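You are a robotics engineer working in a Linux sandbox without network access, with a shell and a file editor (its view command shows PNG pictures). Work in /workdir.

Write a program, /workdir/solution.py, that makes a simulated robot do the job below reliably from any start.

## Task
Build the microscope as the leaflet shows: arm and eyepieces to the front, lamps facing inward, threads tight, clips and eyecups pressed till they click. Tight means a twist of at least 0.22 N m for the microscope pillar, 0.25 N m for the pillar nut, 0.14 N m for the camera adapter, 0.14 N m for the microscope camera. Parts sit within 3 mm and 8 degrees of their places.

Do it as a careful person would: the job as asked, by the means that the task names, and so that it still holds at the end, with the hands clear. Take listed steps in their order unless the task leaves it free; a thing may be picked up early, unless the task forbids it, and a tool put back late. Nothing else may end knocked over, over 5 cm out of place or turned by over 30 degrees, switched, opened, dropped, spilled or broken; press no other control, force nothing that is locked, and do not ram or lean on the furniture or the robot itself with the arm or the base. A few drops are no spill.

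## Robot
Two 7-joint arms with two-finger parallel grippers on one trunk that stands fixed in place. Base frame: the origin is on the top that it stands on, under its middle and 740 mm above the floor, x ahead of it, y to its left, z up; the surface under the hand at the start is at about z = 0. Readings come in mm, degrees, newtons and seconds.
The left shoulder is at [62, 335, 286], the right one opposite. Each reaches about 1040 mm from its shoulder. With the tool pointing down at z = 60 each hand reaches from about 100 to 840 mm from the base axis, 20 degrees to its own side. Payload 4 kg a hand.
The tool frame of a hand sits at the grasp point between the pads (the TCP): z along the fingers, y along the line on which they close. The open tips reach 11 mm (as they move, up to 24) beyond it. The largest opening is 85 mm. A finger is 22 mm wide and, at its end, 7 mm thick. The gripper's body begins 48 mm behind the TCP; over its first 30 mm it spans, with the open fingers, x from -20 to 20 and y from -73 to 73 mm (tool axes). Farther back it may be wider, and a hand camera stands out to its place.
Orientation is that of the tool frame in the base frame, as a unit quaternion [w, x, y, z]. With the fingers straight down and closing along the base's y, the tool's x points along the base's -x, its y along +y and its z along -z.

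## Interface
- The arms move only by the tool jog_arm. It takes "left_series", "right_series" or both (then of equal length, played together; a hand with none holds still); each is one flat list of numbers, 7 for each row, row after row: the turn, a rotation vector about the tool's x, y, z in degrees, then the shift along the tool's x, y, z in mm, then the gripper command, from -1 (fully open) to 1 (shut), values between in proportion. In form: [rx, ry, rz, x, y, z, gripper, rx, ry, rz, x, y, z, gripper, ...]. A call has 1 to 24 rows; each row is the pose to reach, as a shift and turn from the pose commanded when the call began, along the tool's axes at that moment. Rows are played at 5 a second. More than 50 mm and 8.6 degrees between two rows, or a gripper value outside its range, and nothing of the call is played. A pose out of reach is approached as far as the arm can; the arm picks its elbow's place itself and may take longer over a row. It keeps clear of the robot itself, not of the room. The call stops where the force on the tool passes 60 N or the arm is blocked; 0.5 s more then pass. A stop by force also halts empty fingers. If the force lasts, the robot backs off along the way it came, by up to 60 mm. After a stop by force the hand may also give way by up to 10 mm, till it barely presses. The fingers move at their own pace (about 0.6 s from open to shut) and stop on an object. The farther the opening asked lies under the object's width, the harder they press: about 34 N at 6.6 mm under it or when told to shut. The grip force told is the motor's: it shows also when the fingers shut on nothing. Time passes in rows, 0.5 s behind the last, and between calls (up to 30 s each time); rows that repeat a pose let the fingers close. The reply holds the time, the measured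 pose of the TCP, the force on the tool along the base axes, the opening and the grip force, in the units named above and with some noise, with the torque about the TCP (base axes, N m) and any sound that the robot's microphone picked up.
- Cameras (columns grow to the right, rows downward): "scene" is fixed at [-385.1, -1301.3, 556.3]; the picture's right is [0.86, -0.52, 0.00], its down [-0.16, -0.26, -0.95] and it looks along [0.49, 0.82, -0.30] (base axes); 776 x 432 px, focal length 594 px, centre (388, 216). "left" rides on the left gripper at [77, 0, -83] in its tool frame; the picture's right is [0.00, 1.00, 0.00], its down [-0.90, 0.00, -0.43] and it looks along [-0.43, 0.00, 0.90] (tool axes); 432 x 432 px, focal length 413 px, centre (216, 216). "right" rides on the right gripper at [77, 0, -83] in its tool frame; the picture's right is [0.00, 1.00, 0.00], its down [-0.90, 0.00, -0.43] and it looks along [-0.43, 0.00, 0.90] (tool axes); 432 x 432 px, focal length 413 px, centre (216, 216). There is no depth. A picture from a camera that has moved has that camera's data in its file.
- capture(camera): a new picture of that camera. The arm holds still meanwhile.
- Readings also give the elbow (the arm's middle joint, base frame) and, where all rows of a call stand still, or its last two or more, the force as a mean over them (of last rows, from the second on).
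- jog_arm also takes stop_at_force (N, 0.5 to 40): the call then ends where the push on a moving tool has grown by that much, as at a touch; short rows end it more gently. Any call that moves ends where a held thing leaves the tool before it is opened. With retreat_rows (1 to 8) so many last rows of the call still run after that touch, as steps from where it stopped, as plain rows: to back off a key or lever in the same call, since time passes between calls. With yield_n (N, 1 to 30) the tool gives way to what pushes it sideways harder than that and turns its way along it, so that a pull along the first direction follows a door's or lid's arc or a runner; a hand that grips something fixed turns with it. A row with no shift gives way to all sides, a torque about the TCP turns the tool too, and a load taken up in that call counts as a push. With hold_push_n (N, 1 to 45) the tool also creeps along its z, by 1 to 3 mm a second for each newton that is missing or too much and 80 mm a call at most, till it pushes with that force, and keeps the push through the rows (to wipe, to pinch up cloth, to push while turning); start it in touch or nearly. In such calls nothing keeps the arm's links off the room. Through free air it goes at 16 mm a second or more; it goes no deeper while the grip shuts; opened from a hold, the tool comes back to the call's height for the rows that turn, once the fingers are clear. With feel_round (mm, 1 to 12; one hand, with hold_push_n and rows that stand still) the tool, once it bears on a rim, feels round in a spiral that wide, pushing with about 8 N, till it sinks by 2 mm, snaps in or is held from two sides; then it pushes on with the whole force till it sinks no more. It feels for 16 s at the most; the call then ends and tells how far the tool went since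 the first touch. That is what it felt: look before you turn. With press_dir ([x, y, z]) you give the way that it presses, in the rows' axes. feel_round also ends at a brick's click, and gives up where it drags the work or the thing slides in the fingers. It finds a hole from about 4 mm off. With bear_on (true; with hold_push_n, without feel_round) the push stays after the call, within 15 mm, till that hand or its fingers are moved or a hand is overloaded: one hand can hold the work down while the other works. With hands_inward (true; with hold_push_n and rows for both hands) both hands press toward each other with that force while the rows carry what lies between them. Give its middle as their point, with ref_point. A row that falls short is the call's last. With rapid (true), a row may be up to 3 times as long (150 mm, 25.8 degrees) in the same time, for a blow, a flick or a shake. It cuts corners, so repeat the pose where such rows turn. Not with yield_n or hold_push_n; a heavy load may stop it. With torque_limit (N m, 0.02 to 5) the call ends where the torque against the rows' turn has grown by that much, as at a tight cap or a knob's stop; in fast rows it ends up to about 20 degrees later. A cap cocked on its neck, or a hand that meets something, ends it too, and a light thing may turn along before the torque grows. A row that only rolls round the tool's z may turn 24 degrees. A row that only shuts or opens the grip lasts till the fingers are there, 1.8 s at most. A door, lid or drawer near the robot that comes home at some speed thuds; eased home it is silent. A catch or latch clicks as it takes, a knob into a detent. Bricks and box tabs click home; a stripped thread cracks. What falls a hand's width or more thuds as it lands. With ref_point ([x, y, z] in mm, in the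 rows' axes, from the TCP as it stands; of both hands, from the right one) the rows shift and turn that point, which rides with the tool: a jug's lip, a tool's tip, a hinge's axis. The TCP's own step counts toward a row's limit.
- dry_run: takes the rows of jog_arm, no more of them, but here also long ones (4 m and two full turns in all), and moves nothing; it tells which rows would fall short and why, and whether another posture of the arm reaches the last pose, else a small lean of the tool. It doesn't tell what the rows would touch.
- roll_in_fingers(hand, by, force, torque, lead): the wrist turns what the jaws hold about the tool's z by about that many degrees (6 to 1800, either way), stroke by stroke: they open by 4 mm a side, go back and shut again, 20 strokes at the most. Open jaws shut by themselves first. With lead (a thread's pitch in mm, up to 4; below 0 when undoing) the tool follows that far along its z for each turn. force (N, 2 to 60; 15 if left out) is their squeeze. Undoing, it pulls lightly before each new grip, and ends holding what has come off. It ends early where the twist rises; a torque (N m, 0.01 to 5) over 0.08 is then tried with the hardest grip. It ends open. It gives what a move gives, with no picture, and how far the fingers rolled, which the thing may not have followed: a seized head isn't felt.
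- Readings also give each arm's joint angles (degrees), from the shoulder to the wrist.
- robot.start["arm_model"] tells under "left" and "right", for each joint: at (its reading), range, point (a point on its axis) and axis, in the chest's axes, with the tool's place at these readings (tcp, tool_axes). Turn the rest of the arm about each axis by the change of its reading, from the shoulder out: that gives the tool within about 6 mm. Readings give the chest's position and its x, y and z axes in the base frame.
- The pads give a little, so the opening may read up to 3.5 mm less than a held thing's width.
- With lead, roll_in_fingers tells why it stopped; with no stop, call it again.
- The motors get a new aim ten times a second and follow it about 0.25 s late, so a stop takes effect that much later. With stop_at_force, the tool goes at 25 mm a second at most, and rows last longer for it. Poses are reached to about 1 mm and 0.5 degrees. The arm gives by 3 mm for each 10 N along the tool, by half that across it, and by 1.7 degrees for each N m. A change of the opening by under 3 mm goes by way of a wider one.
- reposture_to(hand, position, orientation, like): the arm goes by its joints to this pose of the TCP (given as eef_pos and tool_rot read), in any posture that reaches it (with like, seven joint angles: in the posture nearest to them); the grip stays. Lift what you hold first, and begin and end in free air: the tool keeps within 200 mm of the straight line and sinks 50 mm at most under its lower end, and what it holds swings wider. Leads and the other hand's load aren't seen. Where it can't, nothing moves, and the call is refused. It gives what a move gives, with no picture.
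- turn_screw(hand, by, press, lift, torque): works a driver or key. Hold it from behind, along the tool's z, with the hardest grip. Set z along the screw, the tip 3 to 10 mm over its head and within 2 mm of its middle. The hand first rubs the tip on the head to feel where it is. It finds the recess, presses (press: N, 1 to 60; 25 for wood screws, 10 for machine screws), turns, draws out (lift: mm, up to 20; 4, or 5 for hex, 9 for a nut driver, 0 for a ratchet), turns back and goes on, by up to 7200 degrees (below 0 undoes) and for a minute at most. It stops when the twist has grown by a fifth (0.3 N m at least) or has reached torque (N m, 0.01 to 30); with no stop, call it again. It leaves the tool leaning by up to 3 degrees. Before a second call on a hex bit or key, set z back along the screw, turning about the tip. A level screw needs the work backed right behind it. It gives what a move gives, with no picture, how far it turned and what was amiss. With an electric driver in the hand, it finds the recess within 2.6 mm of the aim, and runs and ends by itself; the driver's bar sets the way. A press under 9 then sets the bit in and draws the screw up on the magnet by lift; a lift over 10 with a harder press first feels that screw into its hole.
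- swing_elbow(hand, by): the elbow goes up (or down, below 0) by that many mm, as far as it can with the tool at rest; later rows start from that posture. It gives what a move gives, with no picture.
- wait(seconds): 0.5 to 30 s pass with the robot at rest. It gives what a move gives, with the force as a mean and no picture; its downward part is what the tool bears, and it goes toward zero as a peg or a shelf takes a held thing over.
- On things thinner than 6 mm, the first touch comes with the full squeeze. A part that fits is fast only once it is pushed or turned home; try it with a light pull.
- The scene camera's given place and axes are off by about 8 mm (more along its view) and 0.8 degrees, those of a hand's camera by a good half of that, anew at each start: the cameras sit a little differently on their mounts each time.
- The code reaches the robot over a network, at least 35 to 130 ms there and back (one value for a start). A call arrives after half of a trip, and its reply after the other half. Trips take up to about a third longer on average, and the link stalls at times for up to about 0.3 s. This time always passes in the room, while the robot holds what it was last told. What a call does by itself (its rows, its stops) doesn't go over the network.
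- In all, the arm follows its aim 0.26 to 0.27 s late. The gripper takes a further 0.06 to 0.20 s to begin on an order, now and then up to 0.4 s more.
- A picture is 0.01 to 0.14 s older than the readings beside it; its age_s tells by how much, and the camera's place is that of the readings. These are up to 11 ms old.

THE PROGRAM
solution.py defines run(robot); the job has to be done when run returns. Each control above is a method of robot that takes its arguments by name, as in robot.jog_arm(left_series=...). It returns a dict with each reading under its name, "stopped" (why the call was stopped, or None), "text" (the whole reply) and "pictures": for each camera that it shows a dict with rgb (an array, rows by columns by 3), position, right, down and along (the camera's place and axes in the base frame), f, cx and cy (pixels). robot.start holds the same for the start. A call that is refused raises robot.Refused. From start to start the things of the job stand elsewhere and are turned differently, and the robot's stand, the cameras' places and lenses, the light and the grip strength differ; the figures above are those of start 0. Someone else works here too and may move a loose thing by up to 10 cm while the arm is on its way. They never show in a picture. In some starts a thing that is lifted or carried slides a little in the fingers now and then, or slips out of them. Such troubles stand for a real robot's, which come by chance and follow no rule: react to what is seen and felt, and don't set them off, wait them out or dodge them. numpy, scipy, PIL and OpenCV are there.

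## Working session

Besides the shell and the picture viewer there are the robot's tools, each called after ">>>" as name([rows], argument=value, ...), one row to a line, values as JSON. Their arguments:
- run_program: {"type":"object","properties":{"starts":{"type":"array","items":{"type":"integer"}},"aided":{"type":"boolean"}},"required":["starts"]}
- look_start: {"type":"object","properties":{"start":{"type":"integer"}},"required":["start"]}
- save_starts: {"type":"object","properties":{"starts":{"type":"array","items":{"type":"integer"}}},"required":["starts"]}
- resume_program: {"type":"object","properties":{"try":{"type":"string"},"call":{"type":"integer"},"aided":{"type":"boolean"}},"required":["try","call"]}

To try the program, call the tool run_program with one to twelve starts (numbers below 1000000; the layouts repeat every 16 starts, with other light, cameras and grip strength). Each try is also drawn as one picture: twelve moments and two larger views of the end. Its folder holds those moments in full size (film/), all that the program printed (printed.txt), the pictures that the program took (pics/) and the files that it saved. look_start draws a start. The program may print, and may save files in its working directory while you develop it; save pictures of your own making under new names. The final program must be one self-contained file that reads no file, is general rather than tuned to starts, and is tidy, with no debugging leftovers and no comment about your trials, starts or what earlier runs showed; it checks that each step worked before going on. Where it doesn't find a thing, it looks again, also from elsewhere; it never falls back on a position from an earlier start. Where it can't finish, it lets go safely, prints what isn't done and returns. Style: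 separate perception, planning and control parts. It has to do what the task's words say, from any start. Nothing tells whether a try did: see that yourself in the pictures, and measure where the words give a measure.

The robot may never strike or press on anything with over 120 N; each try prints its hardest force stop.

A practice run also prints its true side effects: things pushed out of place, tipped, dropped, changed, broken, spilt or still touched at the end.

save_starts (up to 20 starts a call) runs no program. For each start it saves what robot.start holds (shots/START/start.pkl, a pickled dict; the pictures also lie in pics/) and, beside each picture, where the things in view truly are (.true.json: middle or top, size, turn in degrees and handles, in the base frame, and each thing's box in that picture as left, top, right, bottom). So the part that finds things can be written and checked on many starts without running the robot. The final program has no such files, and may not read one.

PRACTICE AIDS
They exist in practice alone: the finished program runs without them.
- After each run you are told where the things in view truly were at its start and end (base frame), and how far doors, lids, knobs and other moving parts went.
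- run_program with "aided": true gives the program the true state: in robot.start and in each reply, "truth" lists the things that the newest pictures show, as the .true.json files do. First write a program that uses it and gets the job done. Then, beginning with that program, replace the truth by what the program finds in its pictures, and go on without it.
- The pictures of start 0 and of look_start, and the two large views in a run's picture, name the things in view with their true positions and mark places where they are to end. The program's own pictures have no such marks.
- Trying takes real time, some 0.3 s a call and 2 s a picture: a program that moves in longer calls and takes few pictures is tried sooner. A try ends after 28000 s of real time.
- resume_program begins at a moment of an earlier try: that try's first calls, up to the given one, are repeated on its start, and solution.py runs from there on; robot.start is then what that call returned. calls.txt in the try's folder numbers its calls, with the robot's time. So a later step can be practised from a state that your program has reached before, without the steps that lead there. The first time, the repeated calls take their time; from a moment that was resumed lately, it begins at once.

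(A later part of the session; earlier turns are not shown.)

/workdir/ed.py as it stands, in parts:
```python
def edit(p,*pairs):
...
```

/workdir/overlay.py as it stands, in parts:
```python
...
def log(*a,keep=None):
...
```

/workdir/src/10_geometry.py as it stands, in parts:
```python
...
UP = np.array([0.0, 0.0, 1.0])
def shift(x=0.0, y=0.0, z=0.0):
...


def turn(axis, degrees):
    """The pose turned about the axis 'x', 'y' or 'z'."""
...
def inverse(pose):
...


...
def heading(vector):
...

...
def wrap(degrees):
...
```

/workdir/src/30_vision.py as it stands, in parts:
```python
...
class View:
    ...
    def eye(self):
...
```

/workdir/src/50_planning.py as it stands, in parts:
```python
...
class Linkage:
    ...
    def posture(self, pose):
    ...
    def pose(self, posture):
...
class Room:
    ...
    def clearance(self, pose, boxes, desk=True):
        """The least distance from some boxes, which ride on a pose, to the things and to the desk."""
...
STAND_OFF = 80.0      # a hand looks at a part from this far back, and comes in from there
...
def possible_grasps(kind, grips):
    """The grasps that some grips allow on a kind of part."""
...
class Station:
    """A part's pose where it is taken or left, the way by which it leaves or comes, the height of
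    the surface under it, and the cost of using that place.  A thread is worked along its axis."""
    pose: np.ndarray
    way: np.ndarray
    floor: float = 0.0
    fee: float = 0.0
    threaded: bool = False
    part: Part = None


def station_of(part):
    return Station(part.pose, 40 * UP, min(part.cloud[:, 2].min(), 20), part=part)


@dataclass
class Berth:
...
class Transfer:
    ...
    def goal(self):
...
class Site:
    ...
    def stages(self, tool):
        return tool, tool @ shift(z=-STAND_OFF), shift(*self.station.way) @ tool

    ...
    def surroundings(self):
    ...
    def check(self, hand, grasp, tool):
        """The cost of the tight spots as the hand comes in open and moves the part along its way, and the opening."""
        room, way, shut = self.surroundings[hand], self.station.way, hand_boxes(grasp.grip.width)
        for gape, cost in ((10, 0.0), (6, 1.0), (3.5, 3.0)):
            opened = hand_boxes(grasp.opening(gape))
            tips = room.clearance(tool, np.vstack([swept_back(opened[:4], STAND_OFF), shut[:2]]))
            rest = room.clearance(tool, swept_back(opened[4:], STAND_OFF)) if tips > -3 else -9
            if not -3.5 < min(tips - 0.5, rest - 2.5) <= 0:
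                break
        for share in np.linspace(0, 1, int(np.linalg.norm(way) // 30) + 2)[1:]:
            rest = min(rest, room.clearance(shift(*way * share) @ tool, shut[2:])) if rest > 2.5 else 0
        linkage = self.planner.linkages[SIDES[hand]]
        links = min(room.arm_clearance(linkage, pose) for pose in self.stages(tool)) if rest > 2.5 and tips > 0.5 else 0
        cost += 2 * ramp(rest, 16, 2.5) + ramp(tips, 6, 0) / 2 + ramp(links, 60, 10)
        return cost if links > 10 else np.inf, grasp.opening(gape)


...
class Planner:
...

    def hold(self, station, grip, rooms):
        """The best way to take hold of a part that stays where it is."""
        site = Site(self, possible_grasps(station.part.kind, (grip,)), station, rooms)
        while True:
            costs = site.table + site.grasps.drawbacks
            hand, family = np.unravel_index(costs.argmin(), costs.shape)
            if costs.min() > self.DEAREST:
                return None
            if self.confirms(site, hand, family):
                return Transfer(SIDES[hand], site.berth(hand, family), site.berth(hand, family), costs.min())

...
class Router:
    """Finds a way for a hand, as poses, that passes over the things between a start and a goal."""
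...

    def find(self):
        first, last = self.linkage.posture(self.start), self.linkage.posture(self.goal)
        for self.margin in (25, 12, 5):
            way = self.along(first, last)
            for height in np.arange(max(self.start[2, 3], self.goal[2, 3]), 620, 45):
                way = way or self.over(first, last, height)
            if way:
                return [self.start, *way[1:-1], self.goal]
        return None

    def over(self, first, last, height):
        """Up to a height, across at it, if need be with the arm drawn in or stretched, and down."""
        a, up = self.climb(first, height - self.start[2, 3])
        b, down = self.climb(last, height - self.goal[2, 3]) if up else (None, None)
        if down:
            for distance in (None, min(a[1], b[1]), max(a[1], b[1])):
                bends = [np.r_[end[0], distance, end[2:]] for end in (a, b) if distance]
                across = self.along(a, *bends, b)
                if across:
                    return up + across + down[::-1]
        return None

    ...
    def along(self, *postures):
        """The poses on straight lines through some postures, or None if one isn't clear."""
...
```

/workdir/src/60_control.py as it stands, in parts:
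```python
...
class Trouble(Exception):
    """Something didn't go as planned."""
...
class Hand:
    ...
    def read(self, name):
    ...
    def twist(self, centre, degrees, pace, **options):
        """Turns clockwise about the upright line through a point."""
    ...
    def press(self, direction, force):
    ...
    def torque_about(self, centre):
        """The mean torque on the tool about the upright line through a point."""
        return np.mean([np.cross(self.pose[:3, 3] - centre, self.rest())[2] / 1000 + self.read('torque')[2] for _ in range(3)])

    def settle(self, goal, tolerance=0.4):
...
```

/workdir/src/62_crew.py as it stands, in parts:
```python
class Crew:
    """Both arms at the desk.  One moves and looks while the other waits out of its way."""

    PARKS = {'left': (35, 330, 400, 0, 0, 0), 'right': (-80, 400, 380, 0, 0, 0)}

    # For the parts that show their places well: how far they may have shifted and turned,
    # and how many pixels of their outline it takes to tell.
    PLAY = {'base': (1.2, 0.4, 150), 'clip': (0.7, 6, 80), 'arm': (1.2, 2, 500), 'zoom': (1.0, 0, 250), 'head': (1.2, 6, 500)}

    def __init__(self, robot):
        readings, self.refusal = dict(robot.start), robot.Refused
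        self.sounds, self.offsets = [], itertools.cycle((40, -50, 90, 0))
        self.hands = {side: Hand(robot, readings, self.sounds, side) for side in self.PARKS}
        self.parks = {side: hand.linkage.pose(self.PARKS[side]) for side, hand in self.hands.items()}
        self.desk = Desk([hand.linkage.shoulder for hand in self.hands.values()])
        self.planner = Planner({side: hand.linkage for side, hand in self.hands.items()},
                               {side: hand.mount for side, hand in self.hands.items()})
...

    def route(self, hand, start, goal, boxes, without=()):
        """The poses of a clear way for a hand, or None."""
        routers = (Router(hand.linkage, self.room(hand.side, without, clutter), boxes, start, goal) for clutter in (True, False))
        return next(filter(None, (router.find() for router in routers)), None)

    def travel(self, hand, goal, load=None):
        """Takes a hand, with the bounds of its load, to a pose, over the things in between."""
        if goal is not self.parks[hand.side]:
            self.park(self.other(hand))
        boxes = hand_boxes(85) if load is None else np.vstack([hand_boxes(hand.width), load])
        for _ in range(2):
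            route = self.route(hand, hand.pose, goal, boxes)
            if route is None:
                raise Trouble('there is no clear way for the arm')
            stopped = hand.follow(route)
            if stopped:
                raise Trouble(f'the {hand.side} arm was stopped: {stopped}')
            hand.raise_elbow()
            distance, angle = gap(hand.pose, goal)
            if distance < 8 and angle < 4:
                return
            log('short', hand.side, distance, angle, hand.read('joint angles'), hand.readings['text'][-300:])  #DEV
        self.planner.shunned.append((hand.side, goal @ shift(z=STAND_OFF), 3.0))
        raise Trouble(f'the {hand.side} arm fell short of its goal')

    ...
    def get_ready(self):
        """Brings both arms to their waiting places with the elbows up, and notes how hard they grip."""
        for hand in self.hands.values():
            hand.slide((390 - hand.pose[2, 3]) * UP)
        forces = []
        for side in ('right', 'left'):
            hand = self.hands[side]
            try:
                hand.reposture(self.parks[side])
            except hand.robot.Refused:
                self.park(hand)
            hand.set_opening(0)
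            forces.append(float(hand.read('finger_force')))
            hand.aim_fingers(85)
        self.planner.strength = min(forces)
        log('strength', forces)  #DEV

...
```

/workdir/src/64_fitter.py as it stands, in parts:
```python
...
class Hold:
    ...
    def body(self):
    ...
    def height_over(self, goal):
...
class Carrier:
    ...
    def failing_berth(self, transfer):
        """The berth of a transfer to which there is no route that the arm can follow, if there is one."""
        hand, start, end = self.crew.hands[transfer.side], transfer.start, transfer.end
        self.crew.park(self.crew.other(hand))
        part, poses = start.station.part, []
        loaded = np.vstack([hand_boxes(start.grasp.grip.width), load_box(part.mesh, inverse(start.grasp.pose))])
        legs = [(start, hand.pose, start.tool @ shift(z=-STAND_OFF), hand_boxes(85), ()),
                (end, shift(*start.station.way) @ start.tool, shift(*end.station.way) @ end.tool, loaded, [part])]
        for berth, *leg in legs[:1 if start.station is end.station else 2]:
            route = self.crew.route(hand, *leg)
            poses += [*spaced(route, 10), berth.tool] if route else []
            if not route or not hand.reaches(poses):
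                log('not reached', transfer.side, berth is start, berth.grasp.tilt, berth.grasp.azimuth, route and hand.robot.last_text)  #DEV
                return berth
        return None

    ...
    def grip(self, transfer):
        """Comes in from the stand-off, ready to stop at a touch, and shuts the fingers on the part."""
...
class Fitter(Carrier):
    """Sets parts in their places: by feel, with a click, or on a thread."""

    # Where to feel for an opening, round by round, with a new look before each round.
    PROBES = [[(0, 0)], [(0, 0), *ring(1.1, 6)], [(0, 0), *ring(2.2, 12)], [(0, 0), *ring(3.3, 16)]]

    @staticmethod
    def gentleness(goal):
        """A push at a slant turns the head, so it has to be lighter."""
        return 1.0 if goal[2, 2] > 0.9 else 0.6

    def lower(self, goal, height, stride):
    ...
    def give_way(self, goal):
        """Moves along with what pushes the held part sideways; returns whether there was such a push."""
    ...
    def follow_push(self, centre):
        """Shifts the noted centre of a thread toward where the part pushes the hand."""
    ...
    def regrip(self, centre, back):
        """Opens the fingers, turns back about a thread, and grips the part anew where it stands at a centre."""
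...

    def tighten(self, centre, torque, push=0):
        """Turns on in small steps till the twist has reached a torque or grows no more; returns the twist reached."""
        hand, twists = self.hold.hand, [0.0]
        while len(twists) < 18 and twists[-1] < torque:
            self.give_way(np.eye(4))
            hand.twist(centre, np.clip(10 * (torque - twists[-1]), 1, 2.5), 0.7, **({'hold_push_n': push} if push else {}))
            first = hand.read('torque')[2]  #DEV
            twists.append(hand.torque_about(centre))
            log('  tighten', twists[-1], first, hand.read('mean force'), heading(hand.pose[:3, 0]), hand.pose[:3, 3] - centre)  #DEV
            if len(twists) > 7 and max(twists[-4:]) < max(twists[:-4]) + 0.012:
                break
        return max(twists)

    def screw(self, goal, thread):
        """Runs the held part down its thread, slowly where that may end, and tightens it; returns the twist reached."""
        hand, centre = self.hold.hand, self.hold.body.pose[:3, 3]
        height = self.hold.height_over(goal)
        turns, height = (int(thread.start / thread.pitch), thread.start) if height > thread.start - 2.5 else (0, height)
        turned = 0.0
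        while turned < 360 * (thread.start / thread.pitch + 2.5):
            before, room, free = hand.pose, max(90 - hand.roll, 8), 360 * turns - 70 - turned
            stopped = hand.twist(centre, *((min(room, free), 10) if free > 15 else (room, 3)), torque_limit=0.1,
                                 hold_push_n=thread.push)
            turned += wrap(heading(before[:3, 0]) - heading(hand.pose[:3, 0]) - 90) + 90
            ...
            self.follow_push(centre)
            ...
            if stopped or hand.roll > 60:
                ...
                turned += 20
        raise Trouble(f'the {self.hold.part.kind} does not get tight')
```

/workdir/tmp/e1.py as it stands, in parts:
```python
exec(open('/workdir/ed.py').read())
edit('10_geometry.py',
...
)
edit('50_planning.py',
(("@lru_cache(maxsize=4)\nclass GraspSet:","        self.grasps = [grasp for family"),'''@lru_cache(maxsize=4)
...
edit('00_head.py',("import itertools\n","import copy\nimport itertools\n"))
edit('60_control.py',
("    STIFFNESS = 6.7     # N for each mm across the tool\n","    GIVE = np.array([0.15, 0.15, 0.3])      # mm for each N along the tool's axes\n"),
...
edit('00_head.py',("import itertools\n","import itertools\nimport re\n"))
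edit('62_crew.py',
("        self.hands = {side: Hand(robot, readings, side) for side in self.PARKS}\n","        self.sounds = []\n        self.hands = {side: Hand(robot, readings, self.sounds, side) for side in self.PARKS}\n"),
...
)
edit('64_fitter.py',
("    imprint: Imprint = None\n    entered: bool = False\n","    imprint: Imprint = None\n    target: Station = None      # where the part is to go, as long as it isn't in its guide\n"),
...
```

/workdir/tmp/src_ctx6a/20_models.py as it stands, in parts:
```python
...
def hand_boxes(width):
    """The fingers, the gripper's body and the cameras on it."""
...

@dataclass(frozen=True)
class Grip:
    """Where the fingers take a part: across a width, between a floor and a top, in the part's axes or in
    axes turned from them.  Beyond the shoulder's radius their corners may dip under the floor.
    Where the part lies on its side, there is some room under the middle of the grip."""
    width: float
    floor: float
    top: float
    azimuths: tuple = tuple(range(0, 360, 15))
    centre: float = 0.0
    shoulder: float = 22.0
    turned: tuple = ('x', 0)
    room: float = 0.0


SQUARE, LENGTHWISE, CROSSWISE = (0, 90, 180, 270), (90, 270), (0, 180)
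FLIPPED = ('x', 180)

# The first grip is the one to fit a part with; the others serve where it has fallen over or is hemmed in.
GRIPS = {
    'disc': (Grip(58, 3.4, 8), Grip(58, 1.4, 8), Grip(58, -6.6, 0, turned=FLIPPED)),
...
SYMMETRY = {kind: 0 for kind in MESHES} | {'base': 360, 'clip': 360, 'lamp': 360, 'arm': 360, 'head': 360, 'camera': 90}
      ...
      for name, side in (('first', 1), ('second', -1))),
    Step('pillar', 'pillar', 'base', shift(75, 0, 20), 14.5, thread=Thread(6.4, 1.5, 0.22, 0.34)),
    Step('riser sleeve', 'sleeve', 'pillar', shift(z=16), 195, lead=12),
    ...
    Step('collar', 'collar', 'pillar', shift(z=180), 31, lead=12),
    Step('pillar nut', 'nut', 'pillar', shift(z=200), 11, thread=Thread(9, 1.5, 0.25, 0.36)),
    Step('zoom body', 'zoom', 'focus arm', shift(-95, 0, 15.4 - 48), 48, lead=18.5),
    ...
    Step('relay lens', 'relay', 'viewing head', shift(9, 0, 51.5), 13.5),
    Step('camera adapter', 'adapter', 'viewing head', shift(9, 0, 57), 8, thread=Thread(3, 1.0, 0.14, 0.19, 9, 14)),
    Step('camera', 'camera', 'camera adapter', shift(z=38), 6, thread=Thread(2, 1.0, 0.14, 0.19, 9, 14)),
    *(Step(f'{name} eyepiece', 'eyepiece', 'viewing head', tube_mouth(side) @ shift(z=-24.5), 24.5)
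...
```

```bash
cd /workdir && cp -r src tmp/src_ctx7a && cat ed.py && cat > tmp/e2.py <<'EOF'
exec(open('/workdir/ed.py').read())
edit('20_models.py',
(('''@dataclass(frozen=True)
class Thread:''','''@dataclass(frozen=True)
class Step:'''),'''@dataclass(frozen=True)
class Thread:
    """A part rests this high on the start of its thread, and is pushed (N) as it runs down by its turns.
    It needs a twist (N m).  It is tightened stage by stage, each a twist and a push, as far as the fingers can."""
    start: float
    turns: int
    push: float
    needed: float
    stages: tuple


PILLAR_THREAD = Thread(6.4, 4, 4, 0.22, ((0.25, 0), (0.33, 0), (0.43, 0)))
NUT_THREAD = Thread(9, 6, 4, 0.25, ((0.30, 0), (0.40, 0)))

# The head sits loosely on the zoom body, so only a push keeps it from turning along.
PORT_STAGES = ((0.16, 15), (0.19, 18), (0.23, 23))
ADAPTER_THREAD, CAMERA_THREAD = Thread(3, 3, 9, 0.14, PORT_STAGES), Thread(2, 3, 9, 0.14, PORT_STAGES)


'''),
("thread=Thread(6.4, 1.5, 0.22, 0.34)","thread=PILLAR_THREAD"),
("thread=Thread(9, 1.5, 0.25, 0.36)","thread=NUT_THREAD"),
("thread=Thread(3, 1.0, 0.14, 0.19, 9, 14)","thread=ADAPTER_THREAD"),
("shift(z=38), 6, thread=Thread(2, 1.0, 0.14, 0.19, 9, 14)","shift(z=38) @ turn('z', -8), 6, thread=CAMERA_THREAD"),
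)
edit('50_planning.py',
('''    the surface under it, and the cost of using that place.  A thread is worked along its axis."""''',
 '''    the surface under it, and the cost of using that place.  A thread is worked along its axis.
    The sweep is how far the hand is to turn the part there, clockwise."""'''),
('''    part: Part = None


def station_of''','''    part: Part = None
    sweep: float = 0.0

    def swept(self, tool, share=1.0):
        return self.pose @ turn('z', -share * self.sweep) @ inverse(self.pose) @ tool


def station_of'''),
("        return tool, tool @ shift(z=-STAND_OFF), shift(*self.station.way) @ tool",
 "        return tool, tool @ shift(z=-STAND_OFF), self.station.swept(shift(*self.station.way) @ tool)"),
('''        for share in np.linspace(0, 1, int(np.linalg.norm(way) // 30) + 2)[1:]:
            rest = min(rest, room.clearance(shift(*way * share) @ tool, shut[2:])) if rest > 2.5 else 0
''','''        for share in np.linspace(0, 1, int(np.linalg.norm(way) // 30 + abs(station.sweep) // 8) + 2)[1:]:
            moved = station.swept(shift(*way * share) @ tool, share)
            rest = min(rest, room.clearance(moved, shut[2:])) if rest > 2.5 else 0
'''),
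("        room, way, shut = self.surroundings[hand], self.station.way, hand_boxes(grasp.grip.width)",
 "        room, station, way, shut = self.surroundings[hand], self.station, self.station.way, hand_boxes(grasp.grip.width)"),
("    def hold(self, station, grip, rooms):","    def hold(self, station, grips, rooms):"),
("possible_grasps(station.part.kind, (grip,))","possible_grasps(station.part.kind, grips)"),
('''    def find(self):
        first, last = self.linkage.posture(self.start), self.linkage.posture(self.goal)
        for self.margin in (25, 12, 5):
            way = self.along(first, last)
''','''    def find(self, loaded):
        first, last = self.linkage.posture(self.start), self.linkage.posture(self.goal)
        for self.margin in (25, 12, 5):
            way = loaded and self.margin > 20 and self.low_first(first, last) or self.along(first, last)
'''),
('''    def over(self, first, last, height):''','''    def low_first(self, first, last):
        """Low over the desk, where a part would not fall far, and up to a high goal only near it."""
        for rise, share in itertools.product((35, 70, 105), (0.8, 0.65, 0.5, 0.35)):
            if self.goal[2, 3] > self.start[2, 3] + rise + 60:
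                near_goal = first + share * (last - first)
                corners = [np.r_[posture[:2], height, posture[3:]] for posture, height in
                           ((first, first[2] + rise), (near_goal, first[2] + rise), (near_goal, last[2]))]
                way = self.along(first, *corners, last)
                if way:
                    return way
        return None

    def over(self, first, last, height):'''),
)
edit('62_crew.py',
("""    PLAY = {'base': (1.2, 0.4, 150), 'clip': (0.7, 6, 80), 'arm': (1.2, 2, 500), 'zoom': (1.0, 0, 250), 'head': (1.2, 6, 500)}""",
"""    PLAY = {'base': (1.2, 0.4, 150), 'clip': (0.7, 6, 80), 'arm': (1.2, 2, 500), 'zoom': (1.0, 0, 250),
            'head': (1.2, 6, 500), 'camera': (0.7, 4, 150)}"""),
('''    def route(self, hand, start, goal, boxes, without=()):
        """The poses of a clear way for a hand, or None."""
        routers = (Router(hand.linkage, self.room(hand.side, without, clutter), boxes, start, goal) for clutter in (True, False))
        return next(filter(None, (router.find() for router in routers)), None)
''','''    def route(self, hand, start, goal, boxes, without=(), loaded=False):
        """The poses of a clear way for a hand, or None."""
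        routers = (Router(hand.linkage, self.room(hand.side, without, clutter), boxes, start, goal) for clutter in (True, False))
        return next(filter(None, (router.find(loaded) for router in routers)), None)
'''),
("            route = self.route(hand, hand.pose, goal, boxes)","            route = self.route(hand, hand.pose, goal, boxes, loaded=load is not None)"),
("self.planner.strength = min(forces)","self.planner.strength = max(forces)"),
)
edit('64_fitter.py',
("shift(*end.station.way) @ end.tool, loaded, [part])]","shift(*end.station.way) @ end.tool, loaded, [part], True)]"),
(("    def tighten(self, centre, torque, push=0):","        raise Trouble(f'the {self.hold.part.kind} does not get tight')"),
'''    def tighten(self, centre, stages):
        """Turns the held part on from stage to stage, each time with a new grip, till a twist isn't reached.
        Returns the last twist that was, or else the twist at which the fingers slipped."""
        hand, reached = self.hold.hand, 0.0
        for torque, push in stages:
            self.give_way(np.eye(4))
            before = heading(hand.pose[:3, 1])
            if push:
                hand.press(-UP, push)
            stopped = hand.twist(centre, min(6 + 150 * (torque - max(reached, 0.1)), self.LAST_STROKE), 1.2,
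                                 torque_limit=torque, **({'hold_push_n': push} if push else {}))
            log('  tighten', torque, bool(stopped), wrap(before - heading(hand.pose[:3, 1])), hand.read('torque'), hand.read('ft_force'), hand.pose[:3, 3] - centre, stopped)  #DEV
            if not stopped:
                return reached or min(hand.torque_about(centre), torque)
            reached = torque
            if torque < stages[-1][0]:
                self.regrip(centre, 0 if SYMMETRY[self.hold.part.kind] else wrap(before - heading(hand.pose[:3, 1])))
        return reached

    def screw(self, goal, thread):
        """Runs the held part down its thread, slowly where that may end, and tightens it; returns the twist reached."""
        hand, centre = self.hold.hand, self.hold.body.pose[:3, 3]
        height = self.hold.height_over(goal)
        turns, height = (thread.turns, thread.start) if height > thread.start - 2.5 else (0, height)
        turned, twists = 0.0, []
        while turned < 360 * (thread.turns + 2.5):
            before, room, free = hand.pose, max(90 - hand.roll, 8), 360 * turns - 70 - turned
            stopped = hand.twist(centre, *((min(room, free), 10) if free > 15 else (room, 3)), torque_limit=0.1,
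                                 hold_push_n=thread.push)
            turned += wrap(heading(before[:3, 0]) - heading(hand.pose[:3, 0]) - 90) + 90
            log('  stroke', round(turned), bool(stopped), self.hold.height_over(goal), hand.read('ft_force'), hand.read('torque'), hand.pose[:2, 3] - centre[:2])  #DEV
            self.follow_push(centre)
            centre[2] = goal[2, 3] + max(height - turned / 360 * thread.start / thread.turns, 0)
            if stopped or hand.roll > 60:
                self.regrip(centre, 90 * round((hand.roll + (0 if stopped else 90)) / 90))
            if stopped:
                twists.append(self.tighten(centre, thread.stages[len(twists) > 0 and thread.stages[0][1] > 0:]))
                if twists[-1] >= thread.stages[0][0] or sum(twist > 0.08 for twist in twists) > 1:
                    return max(twists)
                self.regrip(centre, 90 * round(hand.roll / 90))
                turned += 20
'''),
("    # Where to feel for an opening","    LAST_STROKE = 27.0      # degrees that a stage of tightening may take\n\n    # Where to feel for an opening"),
)
edit('60_control.py',
('''        """The mean torque on the tool about the upright line through a point."""
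        return np.mean([np.cross(self.pose[:3, 3] - centre, self.rest())[2] / 1000 + self.read('torque')[2] for _ in range(3)])
''','''        """The torque on the tool about the upright line through a point."""
        return np.cross(self.pose[:3, 3] - centre, self.read('ft_force'))[2] / 1000 + self.read('torque')[2]
'''))
EOF
python3 tmp/e2.py; grep -n "def tighten" -A48 src/64_fitter.py | tail -12
```

```text
def edit(p,*pairs):
    p='/workdir/src/'+p; s=open(p).read()
    for a,b in pairs:
        if isinstance(a,tuple):
            assert s.count(a[0])==1,(p,a[0],s.count(a[0])); i=s.index(a[0]); j=s.index(a[1],i+1) if a[1] else len(s); s=s[:i]+b+s[j:]
        else:
            assert s.count(a)==1,(p,a,s.count(a)); s=s.replace(a,b)
    open(p,'w').write(s)
449-            log('  stroke', round(turned), bool(stopped), self.hold.height_over(goal), hand.read('ft_force'), hand.read('torque'), hand.pose[:2, 3] - centre[:2])  #DEV
450-            self.follow_push(centre)
451-            centre[2] = goal[2, 3] + max(height - turned / 360 * thread.start / thread.turns, 0)
452-            if stopped or hand.roll > 60:
453-                self.regrip(centre, 90 * round((hand.roll + (0 if stopped else 90)) / 90))
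454-            if stopped:
455-                twists.append(self.tighten(centre, thread.stages[len(twists) > 0 and thread.stages[0][1] > 0:]))
456-                if twists[-1] >= thread.stages[0][0] or sum(twist > 0.08 for twist in twists) > 1:
457-                    return max(twists)
458-                self.regrip(centre, 90 * round(hand.roll / 90))
459-                turned += 20
460-        raise Trouble(f'the {self.hold.part.kind} does not get tight')
```

```bash
cd /workdir; wc -l src/*; cat src/70_job.py
```

```text
    18 src/00_head.py
   215 src/10_geometry.py
   247 src/20_models.py
   326 src/30_vision.py
    92 src/34_calibration.py
   439 src/36_finding.py
   493 src/50_planning.py
   162 src/60_control.py
   265 src/62_crew.py
   460 src/64_fitter.py
   235 src/70_job.py
  2952 total


# ======================================================================
# The job
# ======================================================================

class Job:
    """Follows the leaflet."""

    ATTEMPTS = 10
    PILLAR_GIVE = 12.0      # degrees that the pillar turns on for each N m

    def __init__(self, robot):
        self.crew = Crew(robot)
        self.desk, self.planner, self.fitter = self.crew.desk, self.crew.planner, Fitter(self.crew)
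        self.twists = {}

    def tasks(self):
        """The name of each thing to do, and how to do it."""
        for step in STEPS:
            yield f'fit the {step.name}', partial(self.build, step)
            if step.name == 'pillar':
                yield 'tighten the pillar', self.tighten_pillar
            if step.kind in ('clip', 'arm', 'head'):
                yield f'straighten the {step.name}', partial(self.straighten, step.name, step.name)
            if step.click:
                yield f'make sure that the {step.name} holds', partial(self.secure, step)
            if step.kind == 'camera' or step is STEPS[-1]:
                yield f'turn the head to the front after the {step.name}', partial(self.straighten, 'viewing head', 'camera')
        yield 'make sure that the pillar and its nut are tight', self.tighten_nut

    def run(self):
        tasks = list(self.tasks())
        try:
            if not resume(self, tasks):  #DEV
              self.crew.get_ready(); self.crew.take_stock()  #DEV
            #PROD self.crew.get_ready()
            #PROD self.crew.take_stock()
            while tasks:
                checkpoint(self, tasks)  #DEV
                self.insist(*tasks[0])
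                tasks.pop(0)
        except (Trouble, self.crew.refusal) as trouble:
            print(f'Giving up: {trouble}.')
        self.clear_away()
        undone = [name for name, _ in tasks] + [
            f'get the {step.name} tight' for step in STEPS
            if step.name in self.twists and self.twists[step.name] < step.thread.needed]
        log('twists', self.twists)  #DEV
        print(f'Not done: {", ".join(undone)}.' if undone else 'The microscope is built.')

    def insist(self, name, task):
        self.planner.shunned.clear()
        for _ in range(self.ATTEMPTS):
            try:
                self.fitter.free_hand()
                return task()
            except (Trouble, self.crew.refusal) as trouble:
                print(f'Trying to {name}: {trouble}.')
                fail_fast(self)  #DEV
        raise Trouble(f'could not {name}')

    def clear_away(self):
        for action in (self.fitter.free_hand, *(partial(self.crew.park, hand) for hand in self.crew.hands.values())):
            try:
                action()
            except (Trouble, self.crew.refusal) as trouble:
                print(f'Clearing away: {trouble}.')

    def seat_of(self, step):
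        """Where a part is to go.  The arm is set a little short, by as much as the nut will turn the pillar on."""
        twist = self.twists.get('pillar', 0)
        short = self.PILLAR_GIVE * np.clip(STEP_OF['pillar nut'].thread.wanted - twist, 0, 0.6 * twist)
        return self.desk.built[step.onto].pose @ turn('z', short if step.kind == 'arm' else 0) @ step.seat

    def build(self, step):
        fitter, desk = self.fitter, self.desk
        self.crew.sounds.clear()
        if desk.base_in_doubt:
            self.crew.find_base()
        part = self.crew.find_in_guide(step, self.seat_of(step)) if desk.missing()[step.kind] else None
        if desk.missing()[step.kind] or desk.lost:
            self.crew.find_missing()
        goal = self.take_up(step, part) if part else self.bring(step)
        fitter.seat(goal, min(step.rest, fitter.hold.height_over(goal)) if part and step.thread else step.rest)
        if step.click:
            fitter.click(goal)
        if step.thread:
            self.twists[step.name] = fitter.screw(goal, step.thread)
        part = fitter.hold.part
        part.pose = self.seat_of(step) if SYMMETRY[step.kind] != 360 else goal
        if step.kind == 'camera':
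            part.pose = level_pose(fitter.hold.body.pose, part.pose[2, 3])
        desk.built[step.name] = part
        fitter.let_go()
        if not (step.thread or self.crew.heard_last('snap', 'click')):
            self.verify(step)

    def bring(self, step):
        """Brings a part into the mouth of its guide; returns the pose in which it is to end.
        A lamp that can't be brought there rightly turned is first set in crosswise, and taken anew."""
        fitter = self.fitter
        for yaws in ((0, 90, 180, 270) if step.kind == 'lamp' else (0,), (0,)):
            seat = self.seat_of(step)
            guides = [Station(seat @ turn('z', yaw), seat[:3, 2] * (step.depth + 15), fee=5.0 * bool(yaw),
                              threaded=bool(step.thread)) for yaw in yaws]
            transfer = fitter.fetch(step.kind, guides)
            goal = self.insert(step, inverse(seat) @ transfer.goal)
            if transfer.end.station is guides[0]:
                break
            fitter.seat(goal, step.rest)
            fitter.hold.part.pose = goal
            fitter.let_go()
        return goal

    def insert(self, step, spin):
        """Brings the held part into the mouth of its guide, turned from its seat by a spin; returns its goal."""
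        fitter = self.fitter
        for offsets in fitter.PROBES:
            views = [fitter.carry(self.seat_of(step) @ spin @ shift(z=step.depth + height)) for height in (65, 30)]
            self.crew.locate(step.onto, views)
            goal = self.seat_of(step) @ spin
            if fitter.enter(goal, step, offsets):
                return goal
            fitter.lift(goal, step.depth + 30)
        self.desk.base_in_doubt = True
        raise Trouble(f'the {step.kind} does not find its opening')

    def take_up(self, step, part):
        """Grips a part that is in its guide already; returns the pose in which it is to end."""
        seat = self.seat_of(step)
        try:
            self.take_hold(part, GRIPS[step.kind][0], bool(step.thread))
            self.fitter.note_load()
        finally:
            if self.desk.held is None:
                self.desk.forget(part)
        return seat @ level_pose(inverse(seat) @ part.pose)

    def take_hold(self, part, grip, threaded=False):
        """Grips a part that stays on the microscope, after a look at it."""
        station = Station(part.pose, part.pose[:3, 2], threaded=threaded, part=part)
        transfer = self.fitter.choose(partial(self.planner.hold, station, grip), part)
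        if transfer is None:
            raise OutOfReach(f'no hand can take hold of the {part.kind}')
        view = self.fitter.approach(transfer)
        for name in [name for name, other in self.desk.built.items() if other is part]:
            self.crew.locate(name, [view])
        self.fitter.grip(transfer)

    def verify(self, step):
        """Checks that a part has stayed in its seat, with a second look if the first leaves a doubt."""
        desk, part, view = self.desk, self.desk.built[step.name], self.fitter.last_view
        fit = fit_pose(part, [view], [1, 1, 2, 0.5, 0.5, 3 * bool(SYMMETRY[part.kind])], near(desk.things(), part), part.pose)
        log('after', to_twist(inverse(part.pose) @ fit.pose), fit.support, round(fit.length), keep=(Body(part.mesh, fit.pose), view))  #DEV
        if fit.support > 0.35 and fit.length > 60 and (inverse(part.pose) @ fit.pose)[2, 3] < 3:
            return
        del desk.built[step.name]
        desk.forget(part)
        found = self.crew.find_in_guide(step, part.pose, 0.3)
        if found is None or (inverse(part.pose) @ found.pose)[2, 3] > 2.5:
            if found:
                desk.forget(found)
            raise Trouble(f'the {step.kind} has not stayed in its seat')
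        desk.built[step.name] = found

    def secure(self, step):
        """Presses a part home again if it was heard to pop out of its catch."""
        part = self.desk.built[step.name]
        for _ in range(3):
            if not self.crew.heard_last('pop'):
                return
            self.take_hold(part, GRIPS[step.kind][0])
            self.fitter.click(part.pose)
            self.fitter.let_go()
        raise Trouble(f'the {step.kind} does not stay in its catch')

    def tighten(self, name, grip, torque):
        """Grips a threaded part again and turns it to a torque; returns the twist reached, or 0 if it is out of reach."""
        part = self.desk.built[name]
        try:
            self.take_hold(part, grip)
        except OutOfReach:
            return 0.0
        twist = self.fitter.tighten(part.pose[:3, 3], torque)
        self.fitter.let_go()
        return twist

    def tighten_pillar(self):
        """Where the fingers slip on the pillar's shaft too early, its wide foot gives them more leverage."""
        thread = STEP_OF['pillar'].thread
        if self.twists['pillar'] < thread.needed + 0.04:
            self.twists['pillar'] = max(self.twists['pillar'], self.tighten('pillar', PILLAR_FOOT, thread.wanted))

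    def tighten_nut(self):
        """Work on the head may have loosened the pillar.  A twist on the nut goes through both threads."""
        twist = self.tighten('pillar nut', GRIPS['nut'][0], STEP_OF['pillar nut'].thread.wanted - 0.03)
        for name in ('pillar', 'pillar nut'):
            self.twists[name] = max(self.twists[name], twist)

    def skew_of(self, name):
        """How far a built part is turned from where it belongs, counterclockwise, after a look at it."""
        desk, step = self.desk, STEP_OF[name]
        part = desk.built[name]
        if not self.crew.locate(name, [self.fitter.last_view], loose=True):
            self.crew.locate(name, self.crew.look_round(part.middle, 170 + 2 * part.mesh.radius, (-45, 45)), loose=True)
        proper = desk.built['base'].pose if step.kind == 'head' else self.seat_of(step)
        log('skew', name, wrap(heading(part.pose[:3, 0]) - heading(proper[:3, 0])))  #DEV
        return wrap(heading(part.pose[:3, 0]) - heading(proper[:3, 0]))

    def straighten(self, name, handle):
        """Turns a built part about its axis to where it belongs, by itself or by a part that is fast on it."""
        part, handle = self.desk.built[name], self.desk.built[handle]
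        for _ in range(3):
            skew = self.skew_of(name)
            if abs(skew) < {'clip': 3.0, 'arm': 1.0, 'head': 1.5}[part.kind]:
                return
            try:
                self.take_hold(handle, GRIPS[handle.kind][0])
            except OutOfReach:
                break
            hand = self.fitter.hold.hand
            self.fitter.give_way(np.eye(4))
            before = heading(hand.pose[:3, 1])
            hand.twist(part.pose[:3, 3], skew, 1.0, torque_limit=0.15)
            self.fitter.give_way(np.eye(4))
            self.desk.move_built(name, part.pose @ turn('z', heading(hand.pose[:3, 1]) - before))
            self.fitter.let_go()
        if abs(self.skew_of(name)) > 6:
            raise Trouble(f'the {name} stays askew')


def run(robot):
    robot = Watched(robot)  #DEV
    Job(robot).run()
```

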